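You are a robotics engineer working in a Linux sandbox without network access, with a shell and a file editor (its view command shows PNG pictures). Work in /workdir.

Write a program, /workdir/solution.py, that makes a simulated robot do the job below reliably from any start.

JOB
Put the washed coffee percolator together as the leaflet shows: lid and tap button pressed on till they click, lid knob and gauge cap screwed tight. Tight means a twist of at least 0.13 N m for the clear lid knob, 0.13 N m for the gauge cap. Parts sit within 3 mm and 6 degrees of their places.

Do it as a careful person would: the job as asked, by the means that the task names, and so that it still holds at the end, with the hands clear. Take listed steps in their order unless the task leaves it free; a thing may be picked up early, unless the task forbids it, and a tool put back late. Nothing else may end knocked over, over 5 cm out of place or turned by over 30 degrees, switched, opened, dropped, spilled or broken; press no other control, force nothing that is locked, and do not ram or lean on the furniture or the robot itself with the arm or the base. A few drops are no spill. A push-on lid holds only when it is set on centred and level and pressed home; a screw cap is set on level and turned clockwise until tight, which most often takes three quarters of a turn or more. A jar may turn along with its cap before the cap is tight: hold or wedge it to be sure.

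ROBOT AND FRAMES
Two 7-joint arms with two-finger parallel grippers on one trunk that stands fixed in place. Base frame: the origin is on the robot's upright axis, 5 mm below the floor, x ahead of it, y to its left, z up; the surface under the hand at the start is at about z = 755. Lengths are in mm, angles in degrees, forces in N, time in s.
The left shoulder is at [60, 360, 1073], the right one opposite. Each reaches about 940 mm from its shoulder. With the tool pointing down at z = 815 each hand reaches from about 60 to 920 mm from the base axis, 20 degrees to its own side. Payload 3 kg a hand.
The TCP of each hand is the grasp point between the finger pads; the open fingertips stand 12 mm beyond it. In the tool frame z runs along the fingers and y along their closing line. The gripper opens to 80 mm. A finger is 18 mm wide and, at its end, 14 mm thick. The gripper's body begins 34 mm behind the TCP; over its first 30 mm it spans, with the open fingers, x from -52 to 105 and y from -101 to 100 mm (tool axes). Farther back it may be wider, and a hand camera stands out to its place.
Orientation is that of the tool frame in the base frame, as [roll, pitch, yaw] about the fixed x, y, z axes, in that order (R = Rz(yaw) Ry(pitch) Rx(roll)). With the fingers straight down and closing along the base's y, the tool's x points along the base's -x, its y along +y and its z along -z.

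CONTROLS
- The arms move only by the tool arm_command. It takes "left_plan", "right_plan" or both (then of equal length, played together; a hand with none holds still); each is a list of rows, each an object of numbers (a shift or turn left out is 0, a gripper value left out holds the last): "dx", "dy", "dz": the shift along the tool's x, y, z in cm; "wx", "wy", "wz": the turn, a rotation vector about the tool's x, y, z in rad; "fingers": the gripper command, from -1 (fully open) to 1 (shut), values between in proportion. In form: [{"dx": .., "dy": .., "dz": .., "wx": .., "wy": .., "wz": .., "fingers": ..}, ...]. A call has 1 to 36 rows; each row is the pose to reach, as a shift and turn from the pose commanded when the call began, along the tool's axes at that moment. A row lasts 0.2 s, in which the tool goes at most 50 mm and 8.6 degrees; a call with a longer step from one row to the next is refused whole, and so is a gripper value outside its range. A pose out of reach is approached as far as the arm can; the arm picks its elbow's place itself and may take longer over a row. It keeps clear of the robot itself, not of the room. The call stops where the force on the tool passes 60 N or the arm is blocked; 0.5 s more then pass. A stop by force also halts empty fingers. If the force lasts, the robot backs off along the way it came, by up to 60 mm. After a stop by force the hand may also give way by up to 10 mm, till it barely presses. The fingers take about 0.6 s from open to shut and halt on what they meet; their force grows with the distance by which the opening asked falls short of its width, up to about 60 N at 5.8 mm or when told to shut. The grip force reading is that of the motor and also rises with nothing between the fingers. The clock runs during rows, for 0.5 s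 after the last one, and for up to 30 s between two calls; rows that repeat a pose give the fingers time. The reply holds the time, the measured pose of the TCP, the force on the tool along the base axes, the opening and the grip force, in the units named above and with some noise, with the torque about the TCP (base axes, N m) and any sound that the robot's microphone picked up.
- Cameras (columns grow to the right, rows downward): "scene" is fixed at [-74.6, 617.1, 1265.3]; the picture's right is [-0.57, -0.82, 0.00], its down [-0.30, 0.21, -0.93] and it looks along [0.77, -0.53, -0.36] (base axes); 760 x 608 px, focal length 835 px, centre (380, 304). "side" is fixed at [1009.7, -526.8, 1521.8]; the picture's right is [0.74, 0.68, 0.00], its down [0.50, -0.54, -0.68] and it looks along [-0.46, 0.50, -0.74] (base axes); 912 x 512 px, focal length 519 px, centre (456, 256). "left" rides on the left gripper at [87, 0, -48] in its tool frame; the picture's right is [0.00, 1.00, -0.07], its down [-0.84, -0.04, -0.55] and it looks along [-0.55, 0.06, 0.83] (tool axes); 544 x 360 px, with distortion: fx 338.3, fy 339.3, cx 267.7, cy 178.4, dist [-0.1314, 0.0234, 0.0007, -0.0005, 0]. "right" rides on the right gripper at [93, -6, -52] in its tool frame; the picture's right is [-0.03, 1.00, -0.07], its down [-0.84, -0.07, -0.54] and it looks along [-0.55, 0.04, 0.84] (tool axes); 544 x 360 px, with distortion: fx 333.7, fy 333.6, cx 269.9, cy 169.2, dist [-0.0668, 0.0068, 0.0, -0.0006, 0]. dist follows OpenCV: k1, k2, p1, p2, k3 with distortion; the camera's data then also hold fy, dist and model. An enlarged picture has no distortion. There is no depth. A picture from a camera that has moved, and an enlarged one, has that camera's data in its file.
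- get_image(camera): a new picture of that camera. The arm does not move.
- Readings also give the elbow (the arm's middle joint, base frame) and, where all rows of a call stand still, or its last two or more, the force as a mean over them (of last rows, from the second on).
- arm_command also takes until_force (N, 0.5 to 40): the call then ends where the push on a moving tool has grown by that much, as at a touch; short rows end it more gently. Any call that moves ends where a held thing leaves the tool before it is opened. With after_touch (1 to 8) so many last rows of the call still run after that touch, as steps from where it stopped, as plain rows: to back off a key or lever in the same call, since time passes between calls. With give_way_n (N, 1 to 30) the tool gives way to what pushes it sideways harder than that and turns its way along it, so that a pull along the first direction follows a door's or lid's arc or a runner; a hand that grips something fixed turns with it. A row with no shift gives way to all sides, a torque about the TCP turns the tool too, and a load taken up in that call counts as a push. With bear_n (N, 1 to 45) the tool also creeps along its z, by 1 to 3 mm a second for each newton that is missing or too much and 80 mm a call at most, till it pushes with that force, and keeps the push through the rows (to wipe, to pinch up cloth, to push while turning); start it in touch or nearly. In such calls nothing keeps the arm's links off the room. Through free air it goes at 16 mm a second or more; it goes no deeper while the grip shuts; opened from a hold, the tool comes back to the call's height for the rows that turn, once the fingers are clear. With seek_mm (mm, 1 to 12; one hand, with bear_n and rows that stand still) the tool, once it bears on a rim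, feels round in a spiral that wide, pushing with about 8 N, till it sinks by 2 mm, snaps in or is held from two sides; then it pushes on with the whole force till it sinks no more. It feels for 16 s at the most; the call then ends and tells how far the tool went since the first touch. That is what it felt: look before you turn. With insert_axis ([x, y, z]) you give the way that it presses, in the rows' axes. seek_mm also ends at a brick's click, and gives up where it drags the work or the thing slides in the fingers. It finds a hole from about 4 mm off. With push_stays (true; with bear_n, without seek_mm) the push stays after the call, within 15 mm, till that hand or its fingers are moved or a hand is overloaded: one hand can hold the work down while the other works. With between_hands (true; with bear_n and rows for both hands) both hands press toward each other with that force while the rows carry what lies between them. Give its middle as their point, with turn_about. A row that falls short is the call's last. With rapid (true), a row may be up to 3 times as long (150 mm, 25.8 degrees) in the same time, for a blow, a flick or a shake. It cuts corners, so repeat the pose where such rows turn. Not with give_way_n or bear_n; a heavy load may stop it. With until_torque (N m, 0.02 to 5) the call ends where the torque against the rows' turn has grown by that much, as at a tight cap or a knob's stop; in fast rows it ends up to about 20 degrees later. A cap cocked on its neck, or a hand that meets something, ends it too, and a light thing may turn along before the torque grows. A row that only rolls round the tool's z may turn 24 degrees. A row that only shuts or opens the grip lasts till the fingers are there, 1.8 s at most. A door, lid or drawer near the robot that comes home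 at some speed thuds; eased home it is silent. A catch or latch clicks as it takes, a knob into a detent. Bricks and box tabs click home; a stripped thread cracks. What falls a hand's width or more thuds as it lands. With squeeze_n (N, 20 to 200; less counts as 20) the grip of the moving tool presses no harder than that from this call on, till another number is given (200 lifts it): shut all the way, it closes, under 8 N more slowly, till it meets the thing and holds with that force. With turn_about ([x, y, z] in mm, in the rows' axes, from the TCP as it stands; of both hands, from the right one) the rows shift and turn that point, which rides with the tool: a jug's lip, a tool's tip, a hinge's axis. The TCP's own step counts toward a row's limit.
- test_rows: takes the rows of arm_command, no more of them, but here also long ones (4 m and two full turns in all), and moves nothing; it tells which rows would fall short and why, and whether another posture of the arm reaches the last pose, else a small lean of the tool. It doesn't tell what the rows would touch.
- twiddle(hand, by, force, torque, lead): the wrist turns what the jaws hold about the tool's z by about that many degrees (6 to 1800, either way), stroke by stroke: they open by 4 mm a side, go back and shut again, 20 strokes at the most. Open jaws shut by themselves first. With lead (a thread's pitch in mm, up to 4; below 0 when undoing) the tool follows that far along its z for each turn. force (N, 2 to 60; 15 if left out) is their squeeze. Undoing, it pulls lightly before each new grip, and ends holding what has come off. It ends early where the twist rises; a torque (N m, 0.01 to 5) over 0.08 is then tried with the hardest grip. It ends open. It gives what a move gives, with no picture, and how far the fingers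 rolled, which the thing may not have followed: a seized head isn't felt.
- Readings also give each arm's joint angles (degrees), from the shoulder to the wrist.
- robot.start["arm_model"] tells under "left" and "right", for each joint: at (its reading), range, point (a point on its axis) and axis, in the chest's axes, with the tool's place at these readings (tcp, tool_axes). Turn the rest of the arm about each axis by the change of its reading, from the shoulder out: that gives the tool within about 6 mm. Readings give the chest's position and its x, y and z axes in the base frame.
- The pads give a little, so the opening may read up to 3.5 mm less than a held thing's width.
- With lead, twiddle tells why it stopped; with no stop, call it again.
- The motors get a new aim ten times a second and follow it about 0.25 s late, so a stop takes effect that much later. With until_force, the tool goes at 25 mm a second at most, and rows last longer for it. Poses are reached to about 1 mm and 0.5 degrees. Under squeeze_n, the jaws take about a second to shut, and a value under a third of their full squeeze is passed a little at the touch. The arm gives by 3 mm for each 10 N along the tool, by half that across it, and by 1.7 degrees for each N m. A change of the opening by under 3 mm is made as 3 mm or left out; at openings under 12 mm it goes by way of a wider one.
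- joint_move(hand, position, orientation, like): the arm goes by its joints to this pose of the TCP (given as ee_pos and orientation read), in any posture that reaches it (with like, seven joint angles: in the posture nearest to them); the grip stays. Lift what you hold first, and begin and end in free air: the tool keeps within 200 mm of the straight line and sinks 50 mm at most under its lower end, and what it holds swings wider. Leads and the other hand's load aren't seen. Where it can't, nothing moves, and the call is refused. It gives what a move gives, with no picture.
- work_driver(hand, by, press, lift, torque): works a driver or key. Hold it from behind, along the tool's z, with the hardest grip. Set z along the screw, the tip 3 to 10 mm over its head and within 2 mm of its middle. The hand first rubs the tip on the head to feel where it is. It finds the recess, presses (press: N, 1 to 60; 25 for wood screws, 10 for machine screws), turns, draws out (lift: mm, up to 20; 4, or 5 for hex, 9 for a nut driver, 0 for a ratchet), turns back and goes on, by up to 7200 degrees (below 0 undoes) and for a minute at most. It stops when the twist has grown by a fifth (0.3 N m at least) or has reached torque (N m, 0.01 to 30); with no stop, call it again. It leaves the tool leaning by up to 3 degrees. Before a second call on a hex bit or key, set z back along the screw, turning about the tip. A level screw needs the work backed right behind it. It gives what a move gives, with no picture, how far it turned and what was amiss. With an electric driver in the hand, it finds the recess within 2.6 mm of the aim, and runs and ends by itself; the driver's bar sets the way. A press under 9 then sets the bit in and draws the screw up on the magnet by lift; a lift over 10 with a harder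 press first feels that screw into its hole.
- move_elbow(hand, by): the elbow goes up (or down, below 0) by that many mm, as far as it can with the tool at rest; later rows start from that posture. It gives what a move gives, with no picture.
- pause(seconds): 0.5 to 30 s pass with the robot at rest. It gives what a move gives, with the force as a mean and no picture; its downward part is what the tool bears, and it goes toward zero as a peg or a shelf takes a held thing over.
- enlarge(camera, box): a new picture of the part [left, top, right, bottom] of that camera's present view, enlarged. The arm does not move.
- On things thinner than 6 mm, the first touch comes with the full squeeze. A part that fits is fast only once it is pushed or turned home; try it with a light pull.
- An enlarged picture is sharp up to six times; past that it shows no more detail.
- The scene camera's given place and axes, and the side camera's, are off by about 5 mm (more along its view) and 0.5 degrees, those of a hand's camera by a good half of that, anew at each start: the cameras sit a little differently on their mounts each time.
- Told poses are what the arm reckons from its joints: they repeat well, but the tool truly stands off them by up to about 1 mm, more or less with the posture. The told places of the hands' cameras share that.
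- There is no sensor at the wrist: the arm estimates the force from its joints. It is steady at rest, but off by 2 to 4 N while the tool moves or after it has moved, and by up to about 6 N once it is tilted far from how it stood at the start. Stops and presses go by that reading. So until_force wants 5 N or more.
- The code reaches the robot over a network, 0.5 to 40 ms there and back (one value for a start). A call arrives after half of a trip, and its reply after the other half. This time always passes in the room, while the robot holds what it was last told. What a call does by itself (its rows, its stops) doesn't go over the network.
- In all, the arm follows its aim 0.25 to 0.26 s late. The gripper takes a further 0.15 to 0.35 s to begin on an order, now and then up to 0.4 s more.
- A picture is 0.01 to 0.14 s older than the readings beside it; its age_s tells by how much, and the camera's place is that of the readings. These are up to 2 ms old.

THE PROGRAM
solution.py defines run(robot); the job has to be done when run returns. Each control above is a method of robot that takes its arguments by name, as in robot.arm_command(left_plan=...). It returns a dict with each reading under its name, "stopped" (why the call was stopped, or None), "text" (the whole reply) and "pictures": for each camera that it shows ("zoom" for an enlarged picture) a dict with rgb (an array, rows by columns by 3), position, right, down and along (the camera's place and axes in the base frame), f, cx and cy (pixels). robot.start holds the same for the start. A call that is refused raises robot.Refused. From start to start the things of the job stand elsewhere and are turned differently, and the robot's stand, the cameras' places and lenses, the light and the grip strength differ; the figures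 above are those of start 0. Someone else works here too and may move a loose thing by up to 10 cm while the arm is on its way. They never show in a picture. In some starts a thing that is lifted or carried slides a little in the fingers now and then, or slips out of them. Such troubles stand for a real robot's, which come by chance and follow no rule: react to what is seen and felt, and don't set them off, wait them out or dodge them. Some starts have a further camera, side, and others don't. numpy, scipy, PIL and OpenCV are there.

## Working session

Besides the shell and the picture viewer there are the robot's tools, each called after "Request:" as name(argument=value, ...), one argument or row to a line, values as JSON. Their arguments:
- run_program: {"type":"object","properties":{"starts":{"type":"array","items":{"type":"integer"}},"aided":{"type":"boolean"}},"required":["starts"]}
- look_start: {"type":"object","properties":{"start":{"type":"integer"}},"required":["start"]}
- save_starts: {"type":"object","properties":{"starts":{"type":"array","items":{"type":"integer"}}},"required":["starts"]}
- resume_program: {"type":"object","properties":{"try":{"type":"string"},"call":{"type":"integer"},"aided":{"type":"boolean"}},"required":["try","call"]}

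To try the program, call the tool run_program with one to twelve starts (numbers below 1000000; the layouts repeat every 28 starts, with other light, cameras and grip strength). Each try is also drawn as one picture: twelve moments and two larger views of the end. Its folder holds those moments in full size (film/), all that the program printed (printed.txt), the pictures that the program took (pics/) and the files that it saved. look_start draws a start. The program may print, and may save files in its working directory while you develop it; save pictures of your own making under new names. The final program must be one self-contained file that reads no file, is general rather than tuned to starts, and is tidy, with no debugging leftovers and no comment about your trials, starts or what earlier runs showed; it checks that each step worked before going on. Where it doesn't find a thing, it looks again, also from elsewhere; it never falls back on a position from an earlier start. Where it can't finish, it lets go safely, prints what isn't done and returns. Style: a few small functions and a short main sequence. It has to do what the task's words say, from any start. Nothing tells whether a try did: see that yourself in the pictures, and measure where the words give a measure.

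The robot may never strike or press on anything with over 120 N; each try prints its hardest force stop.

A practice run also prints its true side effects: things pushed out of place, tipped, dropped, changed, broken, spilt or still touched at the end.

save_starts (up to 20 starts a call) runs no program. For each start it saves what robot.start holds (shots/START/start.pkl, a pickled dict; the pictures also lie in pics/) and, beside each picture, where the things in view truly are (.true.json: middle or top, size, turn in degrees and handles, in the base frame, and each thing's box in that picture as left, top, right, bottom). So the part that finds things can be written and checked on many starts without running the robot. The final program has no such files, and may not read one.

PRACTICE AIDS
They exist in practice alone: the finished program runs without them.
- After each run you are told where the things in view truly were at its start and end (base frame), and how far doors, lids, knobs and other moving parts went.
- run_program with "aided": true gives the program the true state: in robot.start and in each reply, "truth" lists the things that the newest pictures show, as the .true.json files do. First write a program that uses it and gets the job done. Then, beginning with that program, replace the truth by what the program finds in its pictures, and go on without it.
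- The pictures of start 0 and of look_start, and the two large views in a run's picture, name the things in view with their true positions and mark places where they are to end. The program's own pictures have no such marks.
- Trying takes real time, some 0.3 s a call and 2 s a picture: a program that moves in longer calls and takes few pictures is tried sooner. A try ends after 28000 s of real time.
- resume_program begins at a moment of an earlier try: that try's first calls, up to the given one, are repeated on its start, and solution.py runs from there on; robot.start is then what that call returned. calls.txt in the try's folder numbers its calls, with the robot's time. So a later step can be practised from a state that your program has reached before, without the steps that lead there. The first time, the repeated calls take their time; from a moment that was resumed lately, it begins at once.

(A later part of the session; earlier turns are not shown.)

```bash
cd /workdir && cat src/g_work.py
```

```text
# ------------------------------------------------------------------ handling

def close_up(hand, shape, pose):
    return hand.look(apply(pose, shape.middle), 20 + max(35, shape.radius, norm(pose[:2, 2]) * shape.height / 2))


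def take_hold(bench, hand, way, part, pose, ground):
    """Come down on a part, looking for it on the way, and grip it."""
    hand.open(part.width + PLAY)
    bench.enter(hand, way)
    climb, views = (way[2] - way[1])[:3, 3], []
    for height in 130, 0:
        hand.move(shifted(way[1], climb * min(1, height / climb[2])), step=CAREFUL)
        views.append(close_up(hand, part.shape, pose))
    seen, found = fit_resting(views, part.shape, pose, 3 if tilt(pose) < 45 else 5, ground)
    need(found.mean() > .33 and found[-1] > .28, f"the {part.name} is not where it was seen")
    tool = seen @ inv(pose) @ way[0]
    hand.move(shifted(tool, (HOVER - 3) * UP))
    bench.snags.append(apply(tool, 7 * UP + np.outer([-1, 1], (part.width / 2 + PLAY) * Y)))
    hand.reach(tool, part.name, 9 if part.shape is SPRING else 4)
    bench.snags.clear()
    hand.shut(45 if tilt(pose) < 45 else 60)
    need(-5.5 < hand.width - part.width * bench.scale < 1.2, f"the fingers missed the {part.name}")
    held = inv(hand.pose) @ seen
    return Load(part, shifted(held, -held[1, 3] * Y), seen)


def see_load(bench, hand):
    """See with both cameras whether the part has slid in the fingers."""
    part, held, _ = hand.load
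    views = [close_up(either, part.shape, hand.pose @ held) for either in (hand, bench.other(hand))]
    swung = [hand.pose @ frame(axes=turn(angle * Y)) @ held for angle in (0, -5, 5, -10, 10)]
    fits = [fit(views, part.shape, swung[0], [.4, .2, .5, .2, .3], about=hand.pose),
            *[fit(views, part.shape, start, [2.5, .3, 3, .5, 1.5], about=hand.pose) for start in swung]]
    pose, found = fits[np.argmax([found.mean() + .06 * (k == 0) for k, (_, found) in enumerate(fits)])]
    need(found.max() > .25, f"the {part.name} has shifted in the fingers")
    return hand.load._replace(held=inv(hand.pose) @ pose)


def see_site(bench, hand):
    """Where exactly the part in the fingers is to go. What it hides, the other hand's camera must see in place."""
    part, held, _ = hand.load
    site = bench.place(part, 0)
    for either in hand, bench.other(hand):
        view = close_up(either, part.mark, site)
        view.cover(apply(hand.pose @ held, part.shape.cloud))
        hand.mask_fingers(view)
        seen, found = fit([view], part.mark, site, [1.5, 1.5, 0])
        if found[0] > .25:
            return (seen if either is hand else site)[:3, 3] * [1, 1, 0]
    raise Trouble(f"the place for the {part.name} does not show")


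def tray_rose(before, after, spots):
    """Whether the green at these spots of one view shows higher up in the other."""
    was, matches = before.colours(spots), {}
    for rise in range(-4, 25, 2):
        now = after.colours(spots + rise * UP)
        shown = was.any(1) & now.any(1)
        matches[rise] = np.corrcoef(was[shown] @ GREEN, now[shown] @ GREEN)[0, 1] if shown.sum() > 200 else 0
    return max(matches.values()) > .8 and max(matches, key=matches.get) > 10


def try_lifting(hand):
    """Raise the part in the fingers a little, and put it back if the tray comes up with it."""
    (part, held, taken), start, views = hand.load, hand.pose, []
    for pose in start, shifted(start, 20 * UP):
        hand.move(pose, step=10)
        views.append(hand.look())
        hand.mask_fingers(views[-1])
        views[-1].cover(apply(hand.pose @ held, part.shape.cloud))
    if tray_rose(*views, taken[:3, 3] + grid(range(-90, 91, 3), range(-90, 91, 3), [5])):
        hand.feel(start)
        release(hand)
        raise Stuck(f"the {part.name} is stuck fast in the tray's rim")


def pick(bench, part, planned):
    """Take a loose part and lift it into free air."""
    (risk, hand, way), pose = planned, bench.loose[part.shape]
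    need(risk < 20, f"the {part.name} cannot be reached safely")
    bench.misses.append(apply(pose, part.shape.middle))
    hand.load = take_hold(bench, hand, way, part, pose, bench.ground(pose[:3, 3]))
    bench.misses.pop()
    del bench.loose[part.shape]
    if any(abs(depth(corners, pose[:3, 3])) < part.shape.radius + 15 for corners in bench.trays):
        try_lifting(hand)
    else:
        hand.move(shifted(hand.pose, 20 * UP), step=10)
    hand.leave()
    return hand


def upright_at(hand, base):
    """The tool pose at which the part in the fingers stands upright on the point base."""
    pose = hand.pose @ hand.load.held
    return frame(base, between(pose[:3, 2], UP)) @ frame(-pose[:3, 3]) @ hand.pose


def release(hand):
    hand.load = None
    if hand.width > .5:
        hand.open(hand.width + 12)
    hand.leave()


def set_down(bench, hand, elsewhere):
    """Put the part in the fingers on a tray."""
    way = plan_setting_down(bench, hand, hand.load, elsewhere).way
    bench.enter(hand, way)
    hand.move(way[1], step=CAREFUL)
    hand.feel(shifted(way[0], -2 * UP))
    bench.loose[hand.load.part.shape] = way[0] @ hand.load.held
    release(hand)


def let_go(bench):
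    """Put down what the hands carry, and take them off the work, the upper one first."""
    for hand in sorted(bench.hands, key=lambda hand: -hand.at[2]):
        with suppress(Trouble):
            if hand.load and hand.width > 4:
                hand.leave()
                set_down(bench, hand, elsewhere=False)
        with suppress(Trouble):
            release(hand)
            bench.park(but=bench.other(hand))
        hand.unwind(bench.parked(hand))


def insert(bench, hand):
    """Put the part in the fingers on or into the pot."""
    gripped = hand.load
    part, way = gripped.part, plan_insertion(bench, hand, gripped).way
    end = (way[0] @ gripped.held)[2, 3]
    onlooker, target = bench.other(hand), apply(way[1] @ gripped.held, part.shape.middle)
    bench.enter(hand, way)
    with suppress(Trouble):
        onlooker.move(onlooker.aimed(target, np.clip(165 - target[0] / 6, 60, 90), 42, 400))
    bench.brought, hand.sounds, onlooker.sounds = part, [], []
    for by_sight, nudge in (True, 0), (False, 0), (True, 0), (True, 1.5), (True, -1.5):
        hand.move(way[1], step=CAREFUL)
        need(hand.width > part.width - 7, f"the {part.name} slipped out")
        hand.load = see_load(bench, hand) if by_sight else gripped
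        aim = see_site(bench, hand) + nudge * heading(hand.angles(hand.pose)[0])
        hand.settle(upright_at(hand, aim + bench.place(part, part.mouth + 5)[2, 3] * UP))
        goal = upright_at(hand, aim + end * UP)
        hand.feel(shifted(goal, max(0, way[0][2, 3] - 3 - goal[2, 3]) * UP))
        if (hand.pose @ hand.load.held)[2, 3] < end + 6:
            return release(hand)
    raise Trouble(f"the {part.name} does not go on")


def carry_pot(bench, angle, shift):
    """Lift the open pot a little by its rim, turn and shift it, and set it down.

    Its far side stays on the table, so that side has to trail.
    """
    path = [shifted(bench.pot @ frame(axes=turn(share * angle * UP)), share * shift) @ inv(bench.pot)
            for share in np.linspace(0, 1, 16)]
    plans = []
    for hand, side, lean in product(bench.hands, (-1, 1), (0, 20)):
        held = inv(frame(apply(bench.pot, 204 * UP) + 66.6 * bench.scale * side * Y, attitude(0, lean))) @ bench.pot
        tools = [(max(strain(hand, step @ tool) for step in path[::5]), tool) for tool in around(bench.pot, held)
                 if (tool - bench.pot)[:3, 3] @ shift >= 45 * norm(shift)]
        for risk, tool in sorted(tools, key=first)[:4]:
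            start, end = (plan(bench, hand, [step @ tool], 24) for step in (path[0], shifted(path[-1], -shift)))
            plans.append((risk + start.risk + end.risk, hand, start.way, end.way))
    _, hand, way, way_back = min(plans, key=first)
    hand.open(24)
    bench.enter(hand, way)
    hand.reach(way[0], "pot's rim")
    hand.shut(60)
    hand.way = [shifted(pose, shift) for pose in way_back]
    hand.move(*[shifted(step @ way[0], 8 * UP) for step in path])
    hand.feel(path[-1] @ way[0])
    bench.pot = path[-1] @ bench.pot
    release(hand)
    check_pot(bench)


def face_pot(bench):
    """Turn the open pot till its tap faces the robot and its handle can be held; keep the tap over the table."""
    for _ in range(5 * (bench.top is RIM)):
        off, tap = wrap(188 - bearing(bench.pot[:3, 0])), apply(bench.pot, AT_TAP)
        if abs(off) > 32 or off > 6 and plan_handle(bench, bench.hands[0], turned=-8).risk > 4:
            carry_pot(bench, np.clip(off, -85, 85), CENTRE)
        elif bench.inset(tap) < -10:
            shifts = [shift for shift in pot_shifts(bench) if bench.inset(tap + shift) > 0]
            if shifts:
                carry_pot(bench, 0, min(shifts, key=lambda shift: norm(shift) + abs(shift[1])))


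def move_aside(bench, part):
    set_down(bench, pick(bench, part, plan_pick(bench, part, plan_setting_down)), elsewhere=True)


def slide(bench, part, planned, shift):
    """Slide a low part along, with the shut fingers on its top."""
    _, hand, way = planned
    hand.shut(40)
    bench.enter(hand, way)
    hand.move(way[1], step=CAREFUL)
    hand.feel(way[0])
    hand.bear(8, shift)
    bench.loose[part.shape], bench.snags = shifted(bench.loose[part.shape], shift), []
    hand.leave()


def remedies(bench, part):
    """What would make a part easier to take, each with the risk that remains: to move it, a neighbour or the pot."""
    pose = bench.loose[part.shape]

    def risk(**changes):
        trial = copy(bench)
        vars(trial).update(changes)
        return plan_pick(trial, part, plan_insertion if tilt(pose) < 45 else plan_setting_down).risk + 1.5

    if tilt(pose) > 45:
        yield risk(), partial(move_aside, bench, part)
    elif part.shape is COLLAR:
        planned, shift = plan_slide(bench, part)
        there = {**bench.loose, COLLAR: shifted(pose, shift)}
        yield risk(loose=there, snags=[]) + planned.risk / 2, partial(slide, bench, part, planned, shift)
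    for other in PARTS:
        if other.shape in bench.loose and 0 < norm((bench.loose[other.shape] - pose)[:3, 3]) < 180:
            rest = {shape: at for shape, at in bench.loose.items() if shape is not other.shape}
            yield (risk(loose=rest) + plan_pick(bench, other, plan_setting_down).risk + 1,
                   partial(move_aside, bench, other))
    shifts = np.array(pot_shifts(bench) * (bench.top is RIM))
    if len(shifts):
        for shift in shifts[peaks(norm((bench.pot - pose)[:3, 3] + shifts, axis=1), shifts, 5, 55)]:
            yield risk(pot=shifted(bench.pot, shift)) + 2.5, partial(carry_pot, bench, 0, shift)


def fetch(bench, part):
    """Bring a loose part to its place, making room first where that helps."""
    for rounds_left in range(4, -1, -1):
        planned = plan_pick(bench, part, plan_insertion)
        options = list(remedies(bench, part)) if planned.risk > 4 and rounds_left else []
        if not options or min(map(first, options)) > planned.risk:
            break
        min(options, key=first)[1]()
    insert(bench, pick(bench, part, planned))


# ------------------------------------------------------------------ fastening

TIGHT = .13


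def hold_lid(bench, hand):
    """Bear on the lid with shut fingers, from the hand's side, so that it cannot turn with the knob."""
    point = apply(bench.pot, 220 * UP) + 58 * bench.scale * heading(105 * hand.sign)
    way = plan(bench, hand, [frame(point, attitude(-75 * hand.sign, 66))], 0).way
    hand.shut(40)
    bench.enter(hand, way)
    hand.reach(shifted(way[0], 8 * UP), "lid")
    need(hand.feel(shifted(way[0], -8 * UP)), "the lid is not felt in its place")
    hand.bear(30, push_stays=True)


def hold_handle(bench, hand):
    """Hold the pot by the handle on the hand's side, so that it cannot turn or tip."""
    way = plan_handle(bench, hand).way
    hand.open(74)
    bench.enter(hand, way)
    hand.move(way[1], step=CAREFUL)
    hand.reach(way[0], "pot's handle")
    hand.shut(45)
    need(hand.width > 40, "the fingers missed the pot's handle")


def resists(hand, idle):
    """Turn on in small steps; tells whether their twist rises well over the one asked."""
    twists = []
    while len(twists) < 5 or len(twists) < 8 and sum(twists[-3:]) > 3 * TIGHT:
        hand.twist(4, 5)
        twists.append(hand.torque - idle)
        if sum(twists[-3:]) > 7 * TIGHT:
            return True
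    return False


def screw(hand, stroke):
    """Turn what the fingers hold, stroke by stroke, till it is tight."""
    idle, start, width = [hand.torque], hand.yaw, hand.width
    for _ in range(2000 // stroke):
        stopped = hand.twist(hand.yaw - start + stroke, 8, stroke * .007, until_torque=.3)
        hand.open(width + 11)
        idle.append(hand.torque)
        hand.twist(hand.yaw - start, 22)
        idle.append(hand.torque)
        hand.shut(45)
        need(abs(hand.width - width) < 4, "the fingers lost their hold")
        if stopped and resists(hand, np.median(idle)):
            return
    raise Trouble("the thread does not get tight")


def fasten(bench, part):
    """Press or screw home a part that has been set on, while the other hand steadies the pot."""
    pose, stroke, plans = bench.place(part, part.rest), {KNOB: 90, CAP: 56}.get(part.shape, 0), []
    for hand in bench.hands[part.shape is CAP:]:
        tools = [tool for lean in (0, 23, 34) for tool in grasps(bench, part, pose, lean)]
        if stroke:
            yaw = -105 * hand.sign if part.shape is KNOB else bearing((bench.pot - pose)[:3, 3])
            tools = [frame(tools[0][:3, 3], attitude(yaw + stroke / 2))]
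        risk, _, way = plan(bench, hand, tools, part.width + PLAY)
        plans.append((risk + part.site.any() * plan_handle(bench, bench.other(hand)).risk, hand, way))
    _, hand, way = min(plans, key=first)
    helper = bench.other(hand)
    if part.shape is KNOB:
        hold_lid(bench, helper)
    take_hold(bench, hand, way, part, pose, pose[2, 3])
    if part.site.any():
        hold_handle(bench, helper)
    if stroke:
        screw(hand, stroke)
    else:
        hand.bear(45)
    let_go(bench)
    need(stroke or re.search("snap|click", " ".join(hand.sounds + helper.sounds)), f"the {part.name} did not click")


# ------------------------------------------------------------------ the job

def shows_at(bench, part, height, slack=5):
    """Whether a part is seen in its place at that height, by one hand's camera or else the other's."""
    pose = bench.place(part, height)
    middle = apply(pose, part.shape.middle)
    for hand in sorted(bench.hands, key=lambda hand: norm(hand.at - middle)):
        bench.park(but=hand)
        hand.move(hand.aimed(middle, 30, *((-10, 250) if part.mark is RIM else (5, 450 - height))))
        seen, found = fit([close_up(hand, part.shape, pose)], part.shape, pose, [1, 1, 2])
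        if found[0] > (.3 if part.shape is KNOB else .39) and norm(seen[:3, 3] - pose[:3, 3]) < slack:
            return True
    return False


def mount(bench, part, attempt):
    """One attempt at a step of the leaflet."""
    check_pot(bench)
    perhaps_there = bench.brought is part and attempt % 4 < 3
    if not (perhaps_there and any(shows_at(bench, part, height) for height in {part.rest, part.seat})):
        if attempt or part.shape not in bench.loose:
            survey(bench, part)
        need(part.shape in bench.loose, f"the {part.name} is not to be seen")
        face_pot(bench)
        fetch(bench, part)
    if part.fastened:
        check_pot(bench)
        fasten(bench, part)
        check_pot(bench)
    need(shows_at(bench, part, part.seat, min(3 + attempt, 5)), f"the {part.name} does not show in its place")
    bench.fitted.append(part)
    bench.misses.clear()
    for hand in bench.hands:
        hand.failures = 0


def size_up(bench, _attempt):
    views = find_pot(bench) + calibrate(bench)
    find_front(bench, views)
    find_leaflet(bench, views)
    bench.middle = bench.pot[:3, 3]


def persist(bench, step, *arguments):
    """Do a step, and after trouble let go and try again. Tells whether it worked."""
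    for attempt in range(8):
        try:
            step(bench, *arguments, attempt)
            return True
        except Trouble as trouble:
            print(f"Trouble: {trouble}")
            let_go(bench)
            if isinstance(trouble, Stuck):
                break
    return False


def run(robot):
    bench = Bench(robot)
    if persist(bench, size_up) and all(persist(bench, mount, part) for part in PARTS):
        print("The percolator is put together.")
    else:
        print("Not done:", ", ".join(part.name for part in PARTS[len(bench.fitted):]))
    let_go(bench)
```

Request:
run_program(
  starts=[41,43,44,49,52,65],
  aided=true,
)

```text
start 41: the program ran to its end; ended at 296 s after 183 calls; force stops 0; side effects: none; picture: runs/050_start41/film.png
truly, at the start (base frame, mm): coffee percolator middle [743.0, 99.0, 863.0], turned -101.0 degrees; pump stem middle [789.0, -106.0, 844.0], turned -133.0 degrees; basket spring middle [612.0, 197.0, 768.0], turned -156.0 degrees; brass collar middle [635.0, -137.0, 768.0], turned 168.0 degrees; coffee basket middle [807.0, -231.0, 784.0], turned -101.0 degrees; spreader plate middle [870.0, -131.0, 772.0], turned -81.0 degrees; gauge tube middle [701.0, 278.0, 829.0], turned -104.0 degrees; percolator lid middle [844.0, 365.0, 780.0], turned -5.0 degrees; clear lid knob middle [724.0, 416.0, 778.0], turned -66.0 degrees; gauge cap middle [618.0, 326.0, 777.0], turned -126.0 degrees; tap button middle [645.0, 395.0, 774.0], turned -164.0 degrees; green parts tray middle [755.0, 361.0, 771.0], turned -93.0 degrees
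truly, at the end (base frame, mm): coffee percolator middle [812.0, 130.0, 863.0], turned -82.0 degrees; pump stem middle [837.0, 133.0, 883.0], turned -94.0 degrees; basket spring middle [612.0, 197.0, 768.0], turned -156.0 degrees; brass collar middle [635.0, -137.0, 768.0], turned 168.0 degrees; coffee basket middle [807.0, -231.0, 784.0], turned -101.0 degrees; spreader plate middle [870.0, -131.0, 772.0], turned -81.0 degrees; gauge tube middle [701.0, 278.0, 829.0], turned -104.0 degrees; percolator lid middle [844.0, 365.0, 780.0], turned -5.0 degrees; clear lid knob middle [724.0, 416.0, 778.0], turned -66.0 degrees; gauge cap middle [618.0, 326.0, 777.0], turned -126.0 degrees; tap button middle [645.0, 395.0, 774.0], turned -164.0 degrees; coffee percolator leaflet middle [995.0, 88.0, 1045.0], turned -90.0 degrees; green parts tray middle [755.0, 361.0, 771.0], turned -93.0 degrees
truly, parts that move: mash mill crank turns from 0 (shut) to 360 (open) degrees: -0 at the start, -0 to -0 on the way, -0 at the end; cheese grater crank turns from 0 (shut) to 360 (open) degrees: -0 at the start, -0 to -0 on the way, -0 at the end
Trouble: the pump stem does not show in its place
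Trouble: the fingers missed the pump stem
Trouble: the left hand fell short
Trouble: the left hand fell short
Trouble: the left hand fell short
too many attempts
t 296.1 calls 180 cpu 193

start 43: the program ran to its end; ended at 1062 s after 665 calls; force stops 0; side effects: none; picture: runs/050_start43/film.png
truly, at the start (base frame, mm): coffee percolator middle [547.0, 140.0, 856.0], turned -96.0 degrees; pump stem middle [469.0, 313.0, 801.0], turned -91.0 degrees; basket spring middle [431.0, 194.0, 761.0], turned -174.0 degrees; brass collar middle [676.0, 369.0, 762.0], turned -61.0 degrees; coffee basket middle [526.0, 331.0, 778.0], turned -45.0 degrees; spreader plate middle [590.0, 452.0, 765.0], turned -20.0 degrees; gauge tube middle [568.0, -207.0, 822.0], turned 132.0 degrees; percolator lid middle [670.0, -82.0, 773.0], turned -99.0 degrees; clear lid knob middle [558.0, -59.0, 771.0], turned -12.0 degrees; gauge cap middle [500.0, -181.0, 770.0], turned 145.0 degrees; tap button middle [477.0, -98.0, 767.0], turned -32.0 degrees; coffee percolator leaflet middle [822.0, 159.0, 1038.0], turned -85.0 degrees; green parts tray middle [621.0, -115.0, 763.0], turned -75.0 degrees; green parts tray middle [540.0, 400.0, 759.0], turned -89.0 degrees; mash mill crank middle [995.0, 265.0, 1066.0], turned to -0.0 degrees (shut 0.0, open 360.0)
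truly, at the end (base frame, mm): coffee percolator middle [649.0, 141.0, 856.0], turned -94.0 degrees; pump stem middle [675.0, 138.0, 877.0], turned -171.0 degrees; basket spring middle [675.0, 139.0, 876.0], turned -60.0 degrees; brass collar middle [674.0, 138.0, 890.0], turned 174.0 degrees; coffee basket middle [675.0, 139.0, 917.0], turned -48.0 degrees; spreader plate middle [675.0, 139.0, 947.0], turned -23.0 degrees; gauge tube middle [597.0, 77.0, 878.0], turned 128.0 degrees; percolator lid middle [674.0, 139.0, 970.0], turned -59.0 degrees; clear lid knob middle [674.0, 139.0, 993.0], turned -96.0 degrees; gauge cap middle [598.0, 78.0, 936.0], turned 0.0 degrees; tap button middle [562.0, 147.0, 837.0], turned 132.0 degrees
truly, parts that move: mash mill crank turns from 0 (shut) to 360 (open) degrees: -0 at the start, -0 to -0 on the way, -0 at the end
The percolator is put together.
t 1062.2 calls 665 cpu 209

start 44: the program ran to its end; ended at 379 s after 226 calls; force stops 0; side effects: none; picture: runs/050_start44/film.png
truly, at the start (base frame, mm): coffee percolator middle [613.0, 97.0, 849.0], turned -81.0 degrees; pump stem middle [654.0, 454.0, 763.0], turned 63.0 degrees; basket spring middle [538.0, 281.0, 759.0], turned 89.0 degrees; brass collar middle [613.0, 457.0, 754.0], turned 33.0 degrees; coffee basket middle [693.0, 307.0, 771.0], turned -127.0 degrees; spreader plate middle [699.0, 415.0, 758.0], turned 99.0 degrees; gauge tube middle [538.0, -275.0, 816.0], turned 9.0 degrees; percolator lid middle [690.0, -211.0, 766.0], turned -75.0 degrees; clear lid knob middle [580.0, -147.0, 764.0], turned 32.0 degrees; gauge cap middle [484.0, -213.0, 763.0], turned -80.0 degrees; tap button middle [496.0,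 -134.0, 760.0], turned -165.0 degrees; green parts tray middle [616.0, -204.0, 756.0], turned -103.0 degrees; coffee percolator leaflet middle [873.0, 57.0, 1031.0], turned -93.0 degrees
truly, at the end (base frame, mm): coffee percolator middle [613.0, 97.0, 849.0], turned -81.0 degrees; pump stem middle [654.0, 454.0, 763.0], turned 63.0 degrees; basket spring middle [538.0, 281.0, 759.0], turned 89.0 degrees; brass collar middle [613.0, 457.0, 754.0], turned 33.0 degrees; coffee basket middle [693.0, 307.0, 771.0], turned -127.0 degrees; spreader plate middle [698.0, 409.0, 758.0], turned 99.0 degrees; gauge tube middle [538.0, -275.0, 816.0], turned 9.0 degrees; percolator lid middle [690.0, -211.0, 766.0], turned -75.0 degrees; clear lid knob middle [580.0, -147.0, 764.0], turned 32.0 degrees; gauge cap middle [484.0, -213.0, 763.0], turned -80.0 degrees; tap button middle [496.0, -134.0, 760.0], turned -165.0 degrees
truly, parts that move: mash mill crank turns from 0 (shut) to 360 (open) degrees: -0 at the start, -0 to -0 on the way, -0 at the end; citrus press lever turns from 0 (shut) to 80 (open) degrees: -0 at the start, -0 to -0 on the way, -0 at the end
Trouble: something is in the way of the pump stem
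Trouble: the pump stem is not where it was seen
Trouble: the pump stem is not where it was seen
Trouble: the pump stem is not where it was seen
Trouble: the pump stem is not where it was seen
too many attempts
t 379.0 calls 226 cpu 744

start 49: the program ran to its end; ended at 1013 s after 648 calls; force stops 0; side effects: none; picture: runs/050_start49/film.png
truly, at the start (base frame, mm): coffee percolator middle [629.0, 77.0, 853.0], turned -76.0 degrees; pump stem middle [527.0, -149.0, 834.0], turned 50.0 degrees; basket spring middle [757.0, -252.0, 763.0], turned 115.0 degrees; brass collar middle [554.0, -237.0, 759.0], turned 2.0 degrees; coffee basket middle [649.0, -243.0, 775.0], turned -91.0 degrees; spreader plate middle [745.0, -138.0, 762.0], turned 49.0 degrees; gauge tube middle [622.0, 290.0, 820.0], turned -169.0 degrees; percolator lid middle [769.0, 342.0, 770.0], turned -112.0 degrees; clear lid knob middle [622.0, 406.0, 768.0], turned 175.0 degrees; gauge cap middle [549.0, 315.0, 767.0], turned -165.0 degrees; tap button middle [548.0, 355.0, 765.0], turned -28.0 degrees; green parts tray middle [656.0, -199.0, 756.0], turned -86.0 degrees; green parts tray middle [681.0, 327.0, 761.0], turned -91.0 degrees
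truly, at the end (base frame, mm): coffee percolator middle [632.0, 76.0, 853.0], turned -79.0 degrees; pump stem middle [658.0, 80.0, 874.0], turned 46.0 degrees; basket spring middle [659.0, 81.0, 873.0], turned 173.0 degrees; brass collar middle [658.0, 80.0, 887.0], turned 73.0 degrees; coffee basket middle [657.0, 81.0, 913.0], turned -65.0 degrees; spreader plate middle [657.0, 80.0, 943.0], turned 120.0 degrees; gauge tube middle [600.0, 2.0, 875.0], turned 122.0 degrees; percolator lid middle [657.0, 81.0, 965.0], turned -164.0 degrees; clear lid knob middle [657.0, 81.0, 989.0], turned 84.0 degrees; gauge cap middle [600.0, 2.0, 933.0], turned -104.0 degrees; tap button middle [547.0, 59.0, 834.0], turned 155.0 degrees
truly, parts that move: mash mill crank turns from 0 (shut) to 360 (open) degrees: -0 at the start, -0 to -0 on the way, -0 at the end; cheese grater crank turns from 0 (shut) to 360 (open) degrees: -0 at the start, -0 to -0 on the way, -0 at the end
The percolator is put together.
t 1013.3 calls 648 cpu 85

start 52: the program ran to its end; ended at 1081 s after 672 calls; force stops 0; side effects: none; picture: runs/050_start52/film.png
truly, at the start (base frame, mm): coffee percolator middle [661.0, -27.0, 849.0], turned 178.0 degrees; pump stem middle [703.0, 278.0, 830.0], turned -41.0 degrees; basket spring middle [705.0, 131.0, 759.0], turned -95.0 degrees; brass collar middle [879.0, 169.0, 755.0], turned 75.0 degrees; coffee basket middle [780.0, 186.0, 771.0], turned -46.0 degrees; spreader plate middle [872.0, 288.0, 758.0], turned -89.0 degrees; gauge tube middle [678.0, -325.0, 816.0], turned -171.0 degrees; percolator lid middle [776.0, -283.0, 766.0], turned -55.0 degrees; clear lid knob middle [660.0, -227.0, 764.0],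 turned -53.0 degrees; gauge cap middle [583.0, -314.0, 763.0], turned 105.0 degrees; tap button middle [597.0, -230.0, 761.0], turned 43.0 degrees
truly, at the end (base frame, mm): coffee percolator middle [680.0, -38.0, 849.0], turned -79.0 degrees; pump stem middle [704.0, -33.0, 870.0], turned -28.0 degrees; basket spring middle [704.0, -32.0, 869.0], turned -43.0 degrees; brass collar middle [703.0, -33.0, 884.0], turned 26.0 degrees; coffee basket middle [703.0, -33.0, 910.0], turned -79.0 degrees; spreader plate middle [704.0, -34.0, 940.0], turned -154.0 degrees; gauge tube middle [647.0, -112.0, 871.0], turned -150.0 degrees; percolator lid middle [704.0, -33.0, 963.0], turned 29.0 degrees; clear lid knob middle [704.0, -33.0, 986.0], turned -126.0 degrees; gauge cap middle [647.0, -111.0, 930.0], turned -68.0 degrees; tap button middle [594.0, -54.0, 830.0], turned -86.0 degrees
truly, parts that move: mash mill crank turns from 0 (shut) to 360 (open) degrees: -0 at the start, -0 to -0 on the way, -0 at the end; cheese grater crank turns from 0 (shut) to 360 (open) degrees: -0 at the start, -0 to -0 on the way, -0 at the end
The percolator is put together.
t 1080.8 calls 672 cpu 106

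start 65: the program ran to its end; ended at 1074 s after 677 calls; force stops 0; side effects: none; picture: runs/050_start65/film.png
truly, at the start (base frame, mm): coffee percolator middle [574.0, 142.0, 845.0], turned -103.0 degrees; pump stem middle [670.0, -207.0, 826.0], turned -50.0 degrees; basket spring middle [752.0, -26.0, 756.0], turned -142.0 degrees; brass collar middle [764.0, -207.0, 751.0], turned -33.0 degrees; coffee basket middle [670.0, -90.0, 767.0], turned 155.0 degrees; spreader plate middle [553.0, -107.0, 755.0], turned -155.0 degrees; gauge tube middle [685.0, 456.0, 811.0], turned 12.0 degrees; percolator lid middle [537.0, 385.0, 762.0], turned -167.0 degrees; clear lid knob middle [673.0, 341.0, 760.0], turned -26.0 degrees; gauge cap middle [716.0, 472.0, 759.0], turned 171.0 degrees; tap button middle [741.0, 388.0, 757.0], turned 102.0 degrees; green parts tray middle [673.0, -128.0, 748.0], turned 98.0 degrees; coffee percolator leaflet middle [865.0, 150.0, 1027.0], turned -88.0 degrees; green parts tray middle [628.0, 404.0, 753.0], turned 101.0 degrees
truly, at the end (base frame, mm): coffee percolator middle [584.0, 131.0, 845.0], turned -92.0 degrees; pump stem middle [610.0, 130.0, 865.0], turned -50.0 degrees; basket spring middle [610.0, 131.0, 864.0], turned -57.0 degrees; brass collar middle [609.0, 130.0, 879.0], turned -52.0 degrees; coffee basket middle [609.0, 130.0, 905.0], turned 168.0 degrees; spreader plate middle [611.0, 130.0, 935.0], turned -97.0 degrees; gauge tube middle [536.0, 66.0, 866.0], turned -78.0 degrees; percolator lid middle [609.0, 130.0, 957.0], turned -125.0 degrees; clear lid knob middle [609.0, 130.0, 981.0], turned -15.0 degrees; gauge cap middle [536.0, 67.0, 924.0], turned -137.0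 degrees; tap button middle [497.0, 134.0, 825.0], turned 150.0 degrees
truly, parts that move: cheese grater crank turns from 0 (shut) to 360 (open) degrees: -0 at the start, -0 to -0 on the way, -0 at the end
Trouble: the gauge cap is not where it was seen
The percolator is put together.
t 1074.2 calls 677 cpu 106
```

View /workdir/runs/050_start41/film.png

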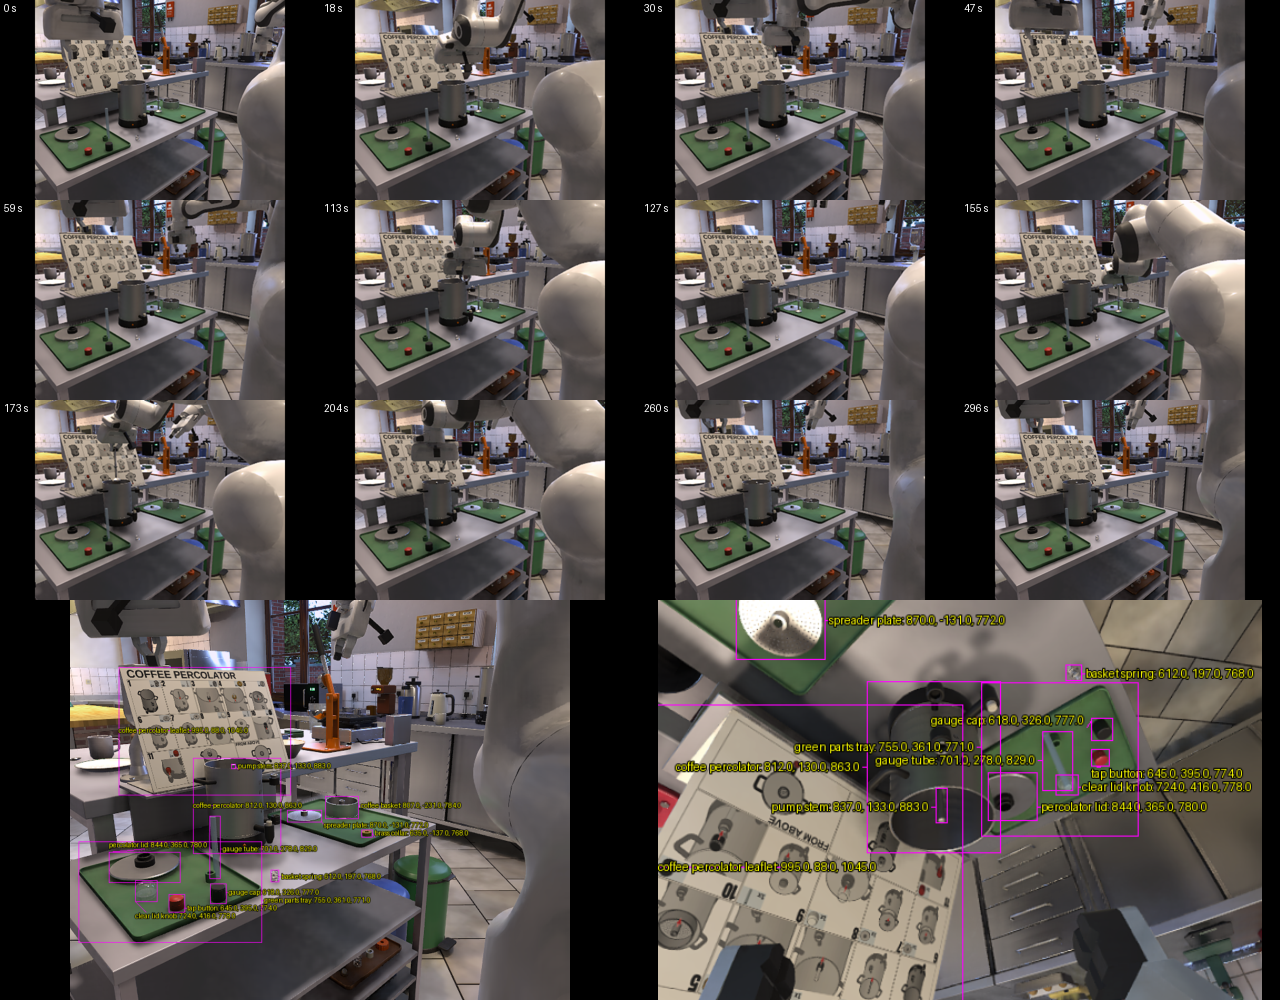

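```bash
cd /workdir && cat dev/lg.sh; W=170 dev/lg.sh 050_start41 0 110
```

```text
#!/bin/bash
# lg.sh run from to : compact log between call numbers
awk -v a=${2:-0} -v b=${3:-99999} '{n=substr($1,2)+0} n>=a&&n<=b' /workdir/runs/$1/log.txt | grep -v -e "\['hardest press[^,]*,[^,]*$" -e 'fit check_pot' -e " pot \[" | sed -e "s/ t[0-9]* */ /; s/\.0\([],]\)/\1/g; s/[{}',]//g; s/  */ /g; s/\[ /[/g; s/ \]/]/g; s/ yaw [-0-9.]*$//; s/stopped in row \([0-9]*\) ([a-z]* hand): the \(force\|torque\).*/STOP \2]/; s/until_//; s/.head pan.*//" | cut -c1-${W:-190}
#4 fit find_pot RIM [0.63 0.41] d [1.65 2.16 -1.42] at [766.7 92.2 963.2] tilt 0.0 
#30 == pump stem 
#59 joint_move right [-41.5 0.1 61.6 100.3 8.9 67.5 -37.3] None
#59 search LID 0.36 [843. 366. 781.] tilt 0 true [844 365 780] tilt 0 z[763 796]
#59 search STEM 0.23 [789. -105. 844.] tilt 0 true [789 -106 844] tilt 0 z[763 924]
#59 search BASKET 0.34 [806. -230. 786.] tilt 0 true [807 -231 784] tilt 0 z[763 806]
#59 search SPREADER 0.37 [870. -131. 773.] tilt 0 true [870 -131 772] tilt 0 z[763 781]
#59 search TUBE 0.30 [701. 278. 830.] tilt 0 true [701 278 829] tilt 0 z[763 895]
#59 search BUTTON 0.49 [645. 395. 776.] tilt 0 true [645 395 774] tilt 0 z[763 786]
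#59 search KNOB 0.22 [723. 416. 779.] tilt 0 true [724 416 778] tilt 0 z[763 792]
#59 search COLLAR 0.53 [635. -137. 769.] tilt 0 true [635 -137 768] tilt 0 z[763 773]
#59 search CAP 0.43 [618. 326. 779.] tilt 0 true [618 326 777] tilt 0 z[763 790]
#59 search SOCKET 0.37 [694. 296. 774.] tilt 0 
#59 search SPRING 0.19 [613. 197. 769.] tilt 0 true [612 197 768] tilt 0 z[758 778]
#63 left force: 6 [703.5 77.4 962.1] yaw -75 F [1.6 -2.2 1] Tz 0.07 w 23.7 
#67 left squeeze_n: 60 [704.1 77.2 961.8] yaw -75 F [2.4 0.6 0.7] Tz 0.04 w 3.0 
#69 left force: 6 [713.3 57.4 962.1] yaw -56 F [0 -0.4 -5.2] Tz 0.08 w 3.0 
#79 fit find_pot RIM [0.35 0.51] d [1.07 -1.83 1.89] at [836.1 133.2 965.4] tilt 0.0 
#81 joint_move right [14.3 15.3 8.1 80.5 6.3 71.9 -34.3] None
#84 carried pot 18.99999999999997 [0. 0. 0.]
#84 plan_pick left risk 1.41 [789.3 -105.2 914.67] [-30. 29. 0.] up [-49. 0. 226.]
#91 fit take_hold STEM [0.64 0.7] d [0.48 -0.98 -0.85] at [789.8 -106.2 843.6] tilt 0.3 true [789 -106 844] tilt 0 z[763 924]
#91 fit take_hold STEM [0.63 0.7] d [0.62 -1.02 1.] at [789.9 -106.2 843.6] tilt 0.0 true [789 -106 844] tilt 0 z[763 924]
#93 left force: 6 [789.3 -106.6 913.4] yaw -30 F [-1.1 -0.3 -1.1] Tz 0.05 w 24.0 
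#97 left squeeze_n: 45 [790.1 -106.4 913.7] yaw -30 F [-0.4 -0.1 0.4] Tz 0.06 w 9.6 
#99 plan_insertion left risk 0.61 [836.63 133.84 954.65] [7.3 28.9 0.] up [0. 0. 186.]
#104 fit see_load STEM [0.74 0.76] d [0.52 -0.14 -1.] at [835.9 133. 1061.5] tilt 0.5 true [836 133 1061] tilt 0 z[980 1141]
#104 load [73.58 -0.28 129.99] swing -29.2 at [835.9 133. 1061.5] H [0.75 0.75 0.74 0.54 0.27 0.37]
#105 fit see_site RIM [0.81] d [1.49 -0.87 0.] at [837.9 132.9 965.4] tilt 0.0 
#109 left force: 6 [839.4 133. 953.8] yaw 7 F [-2.2 2.3 -0.3] Tz -0.08 w 9.6 
```

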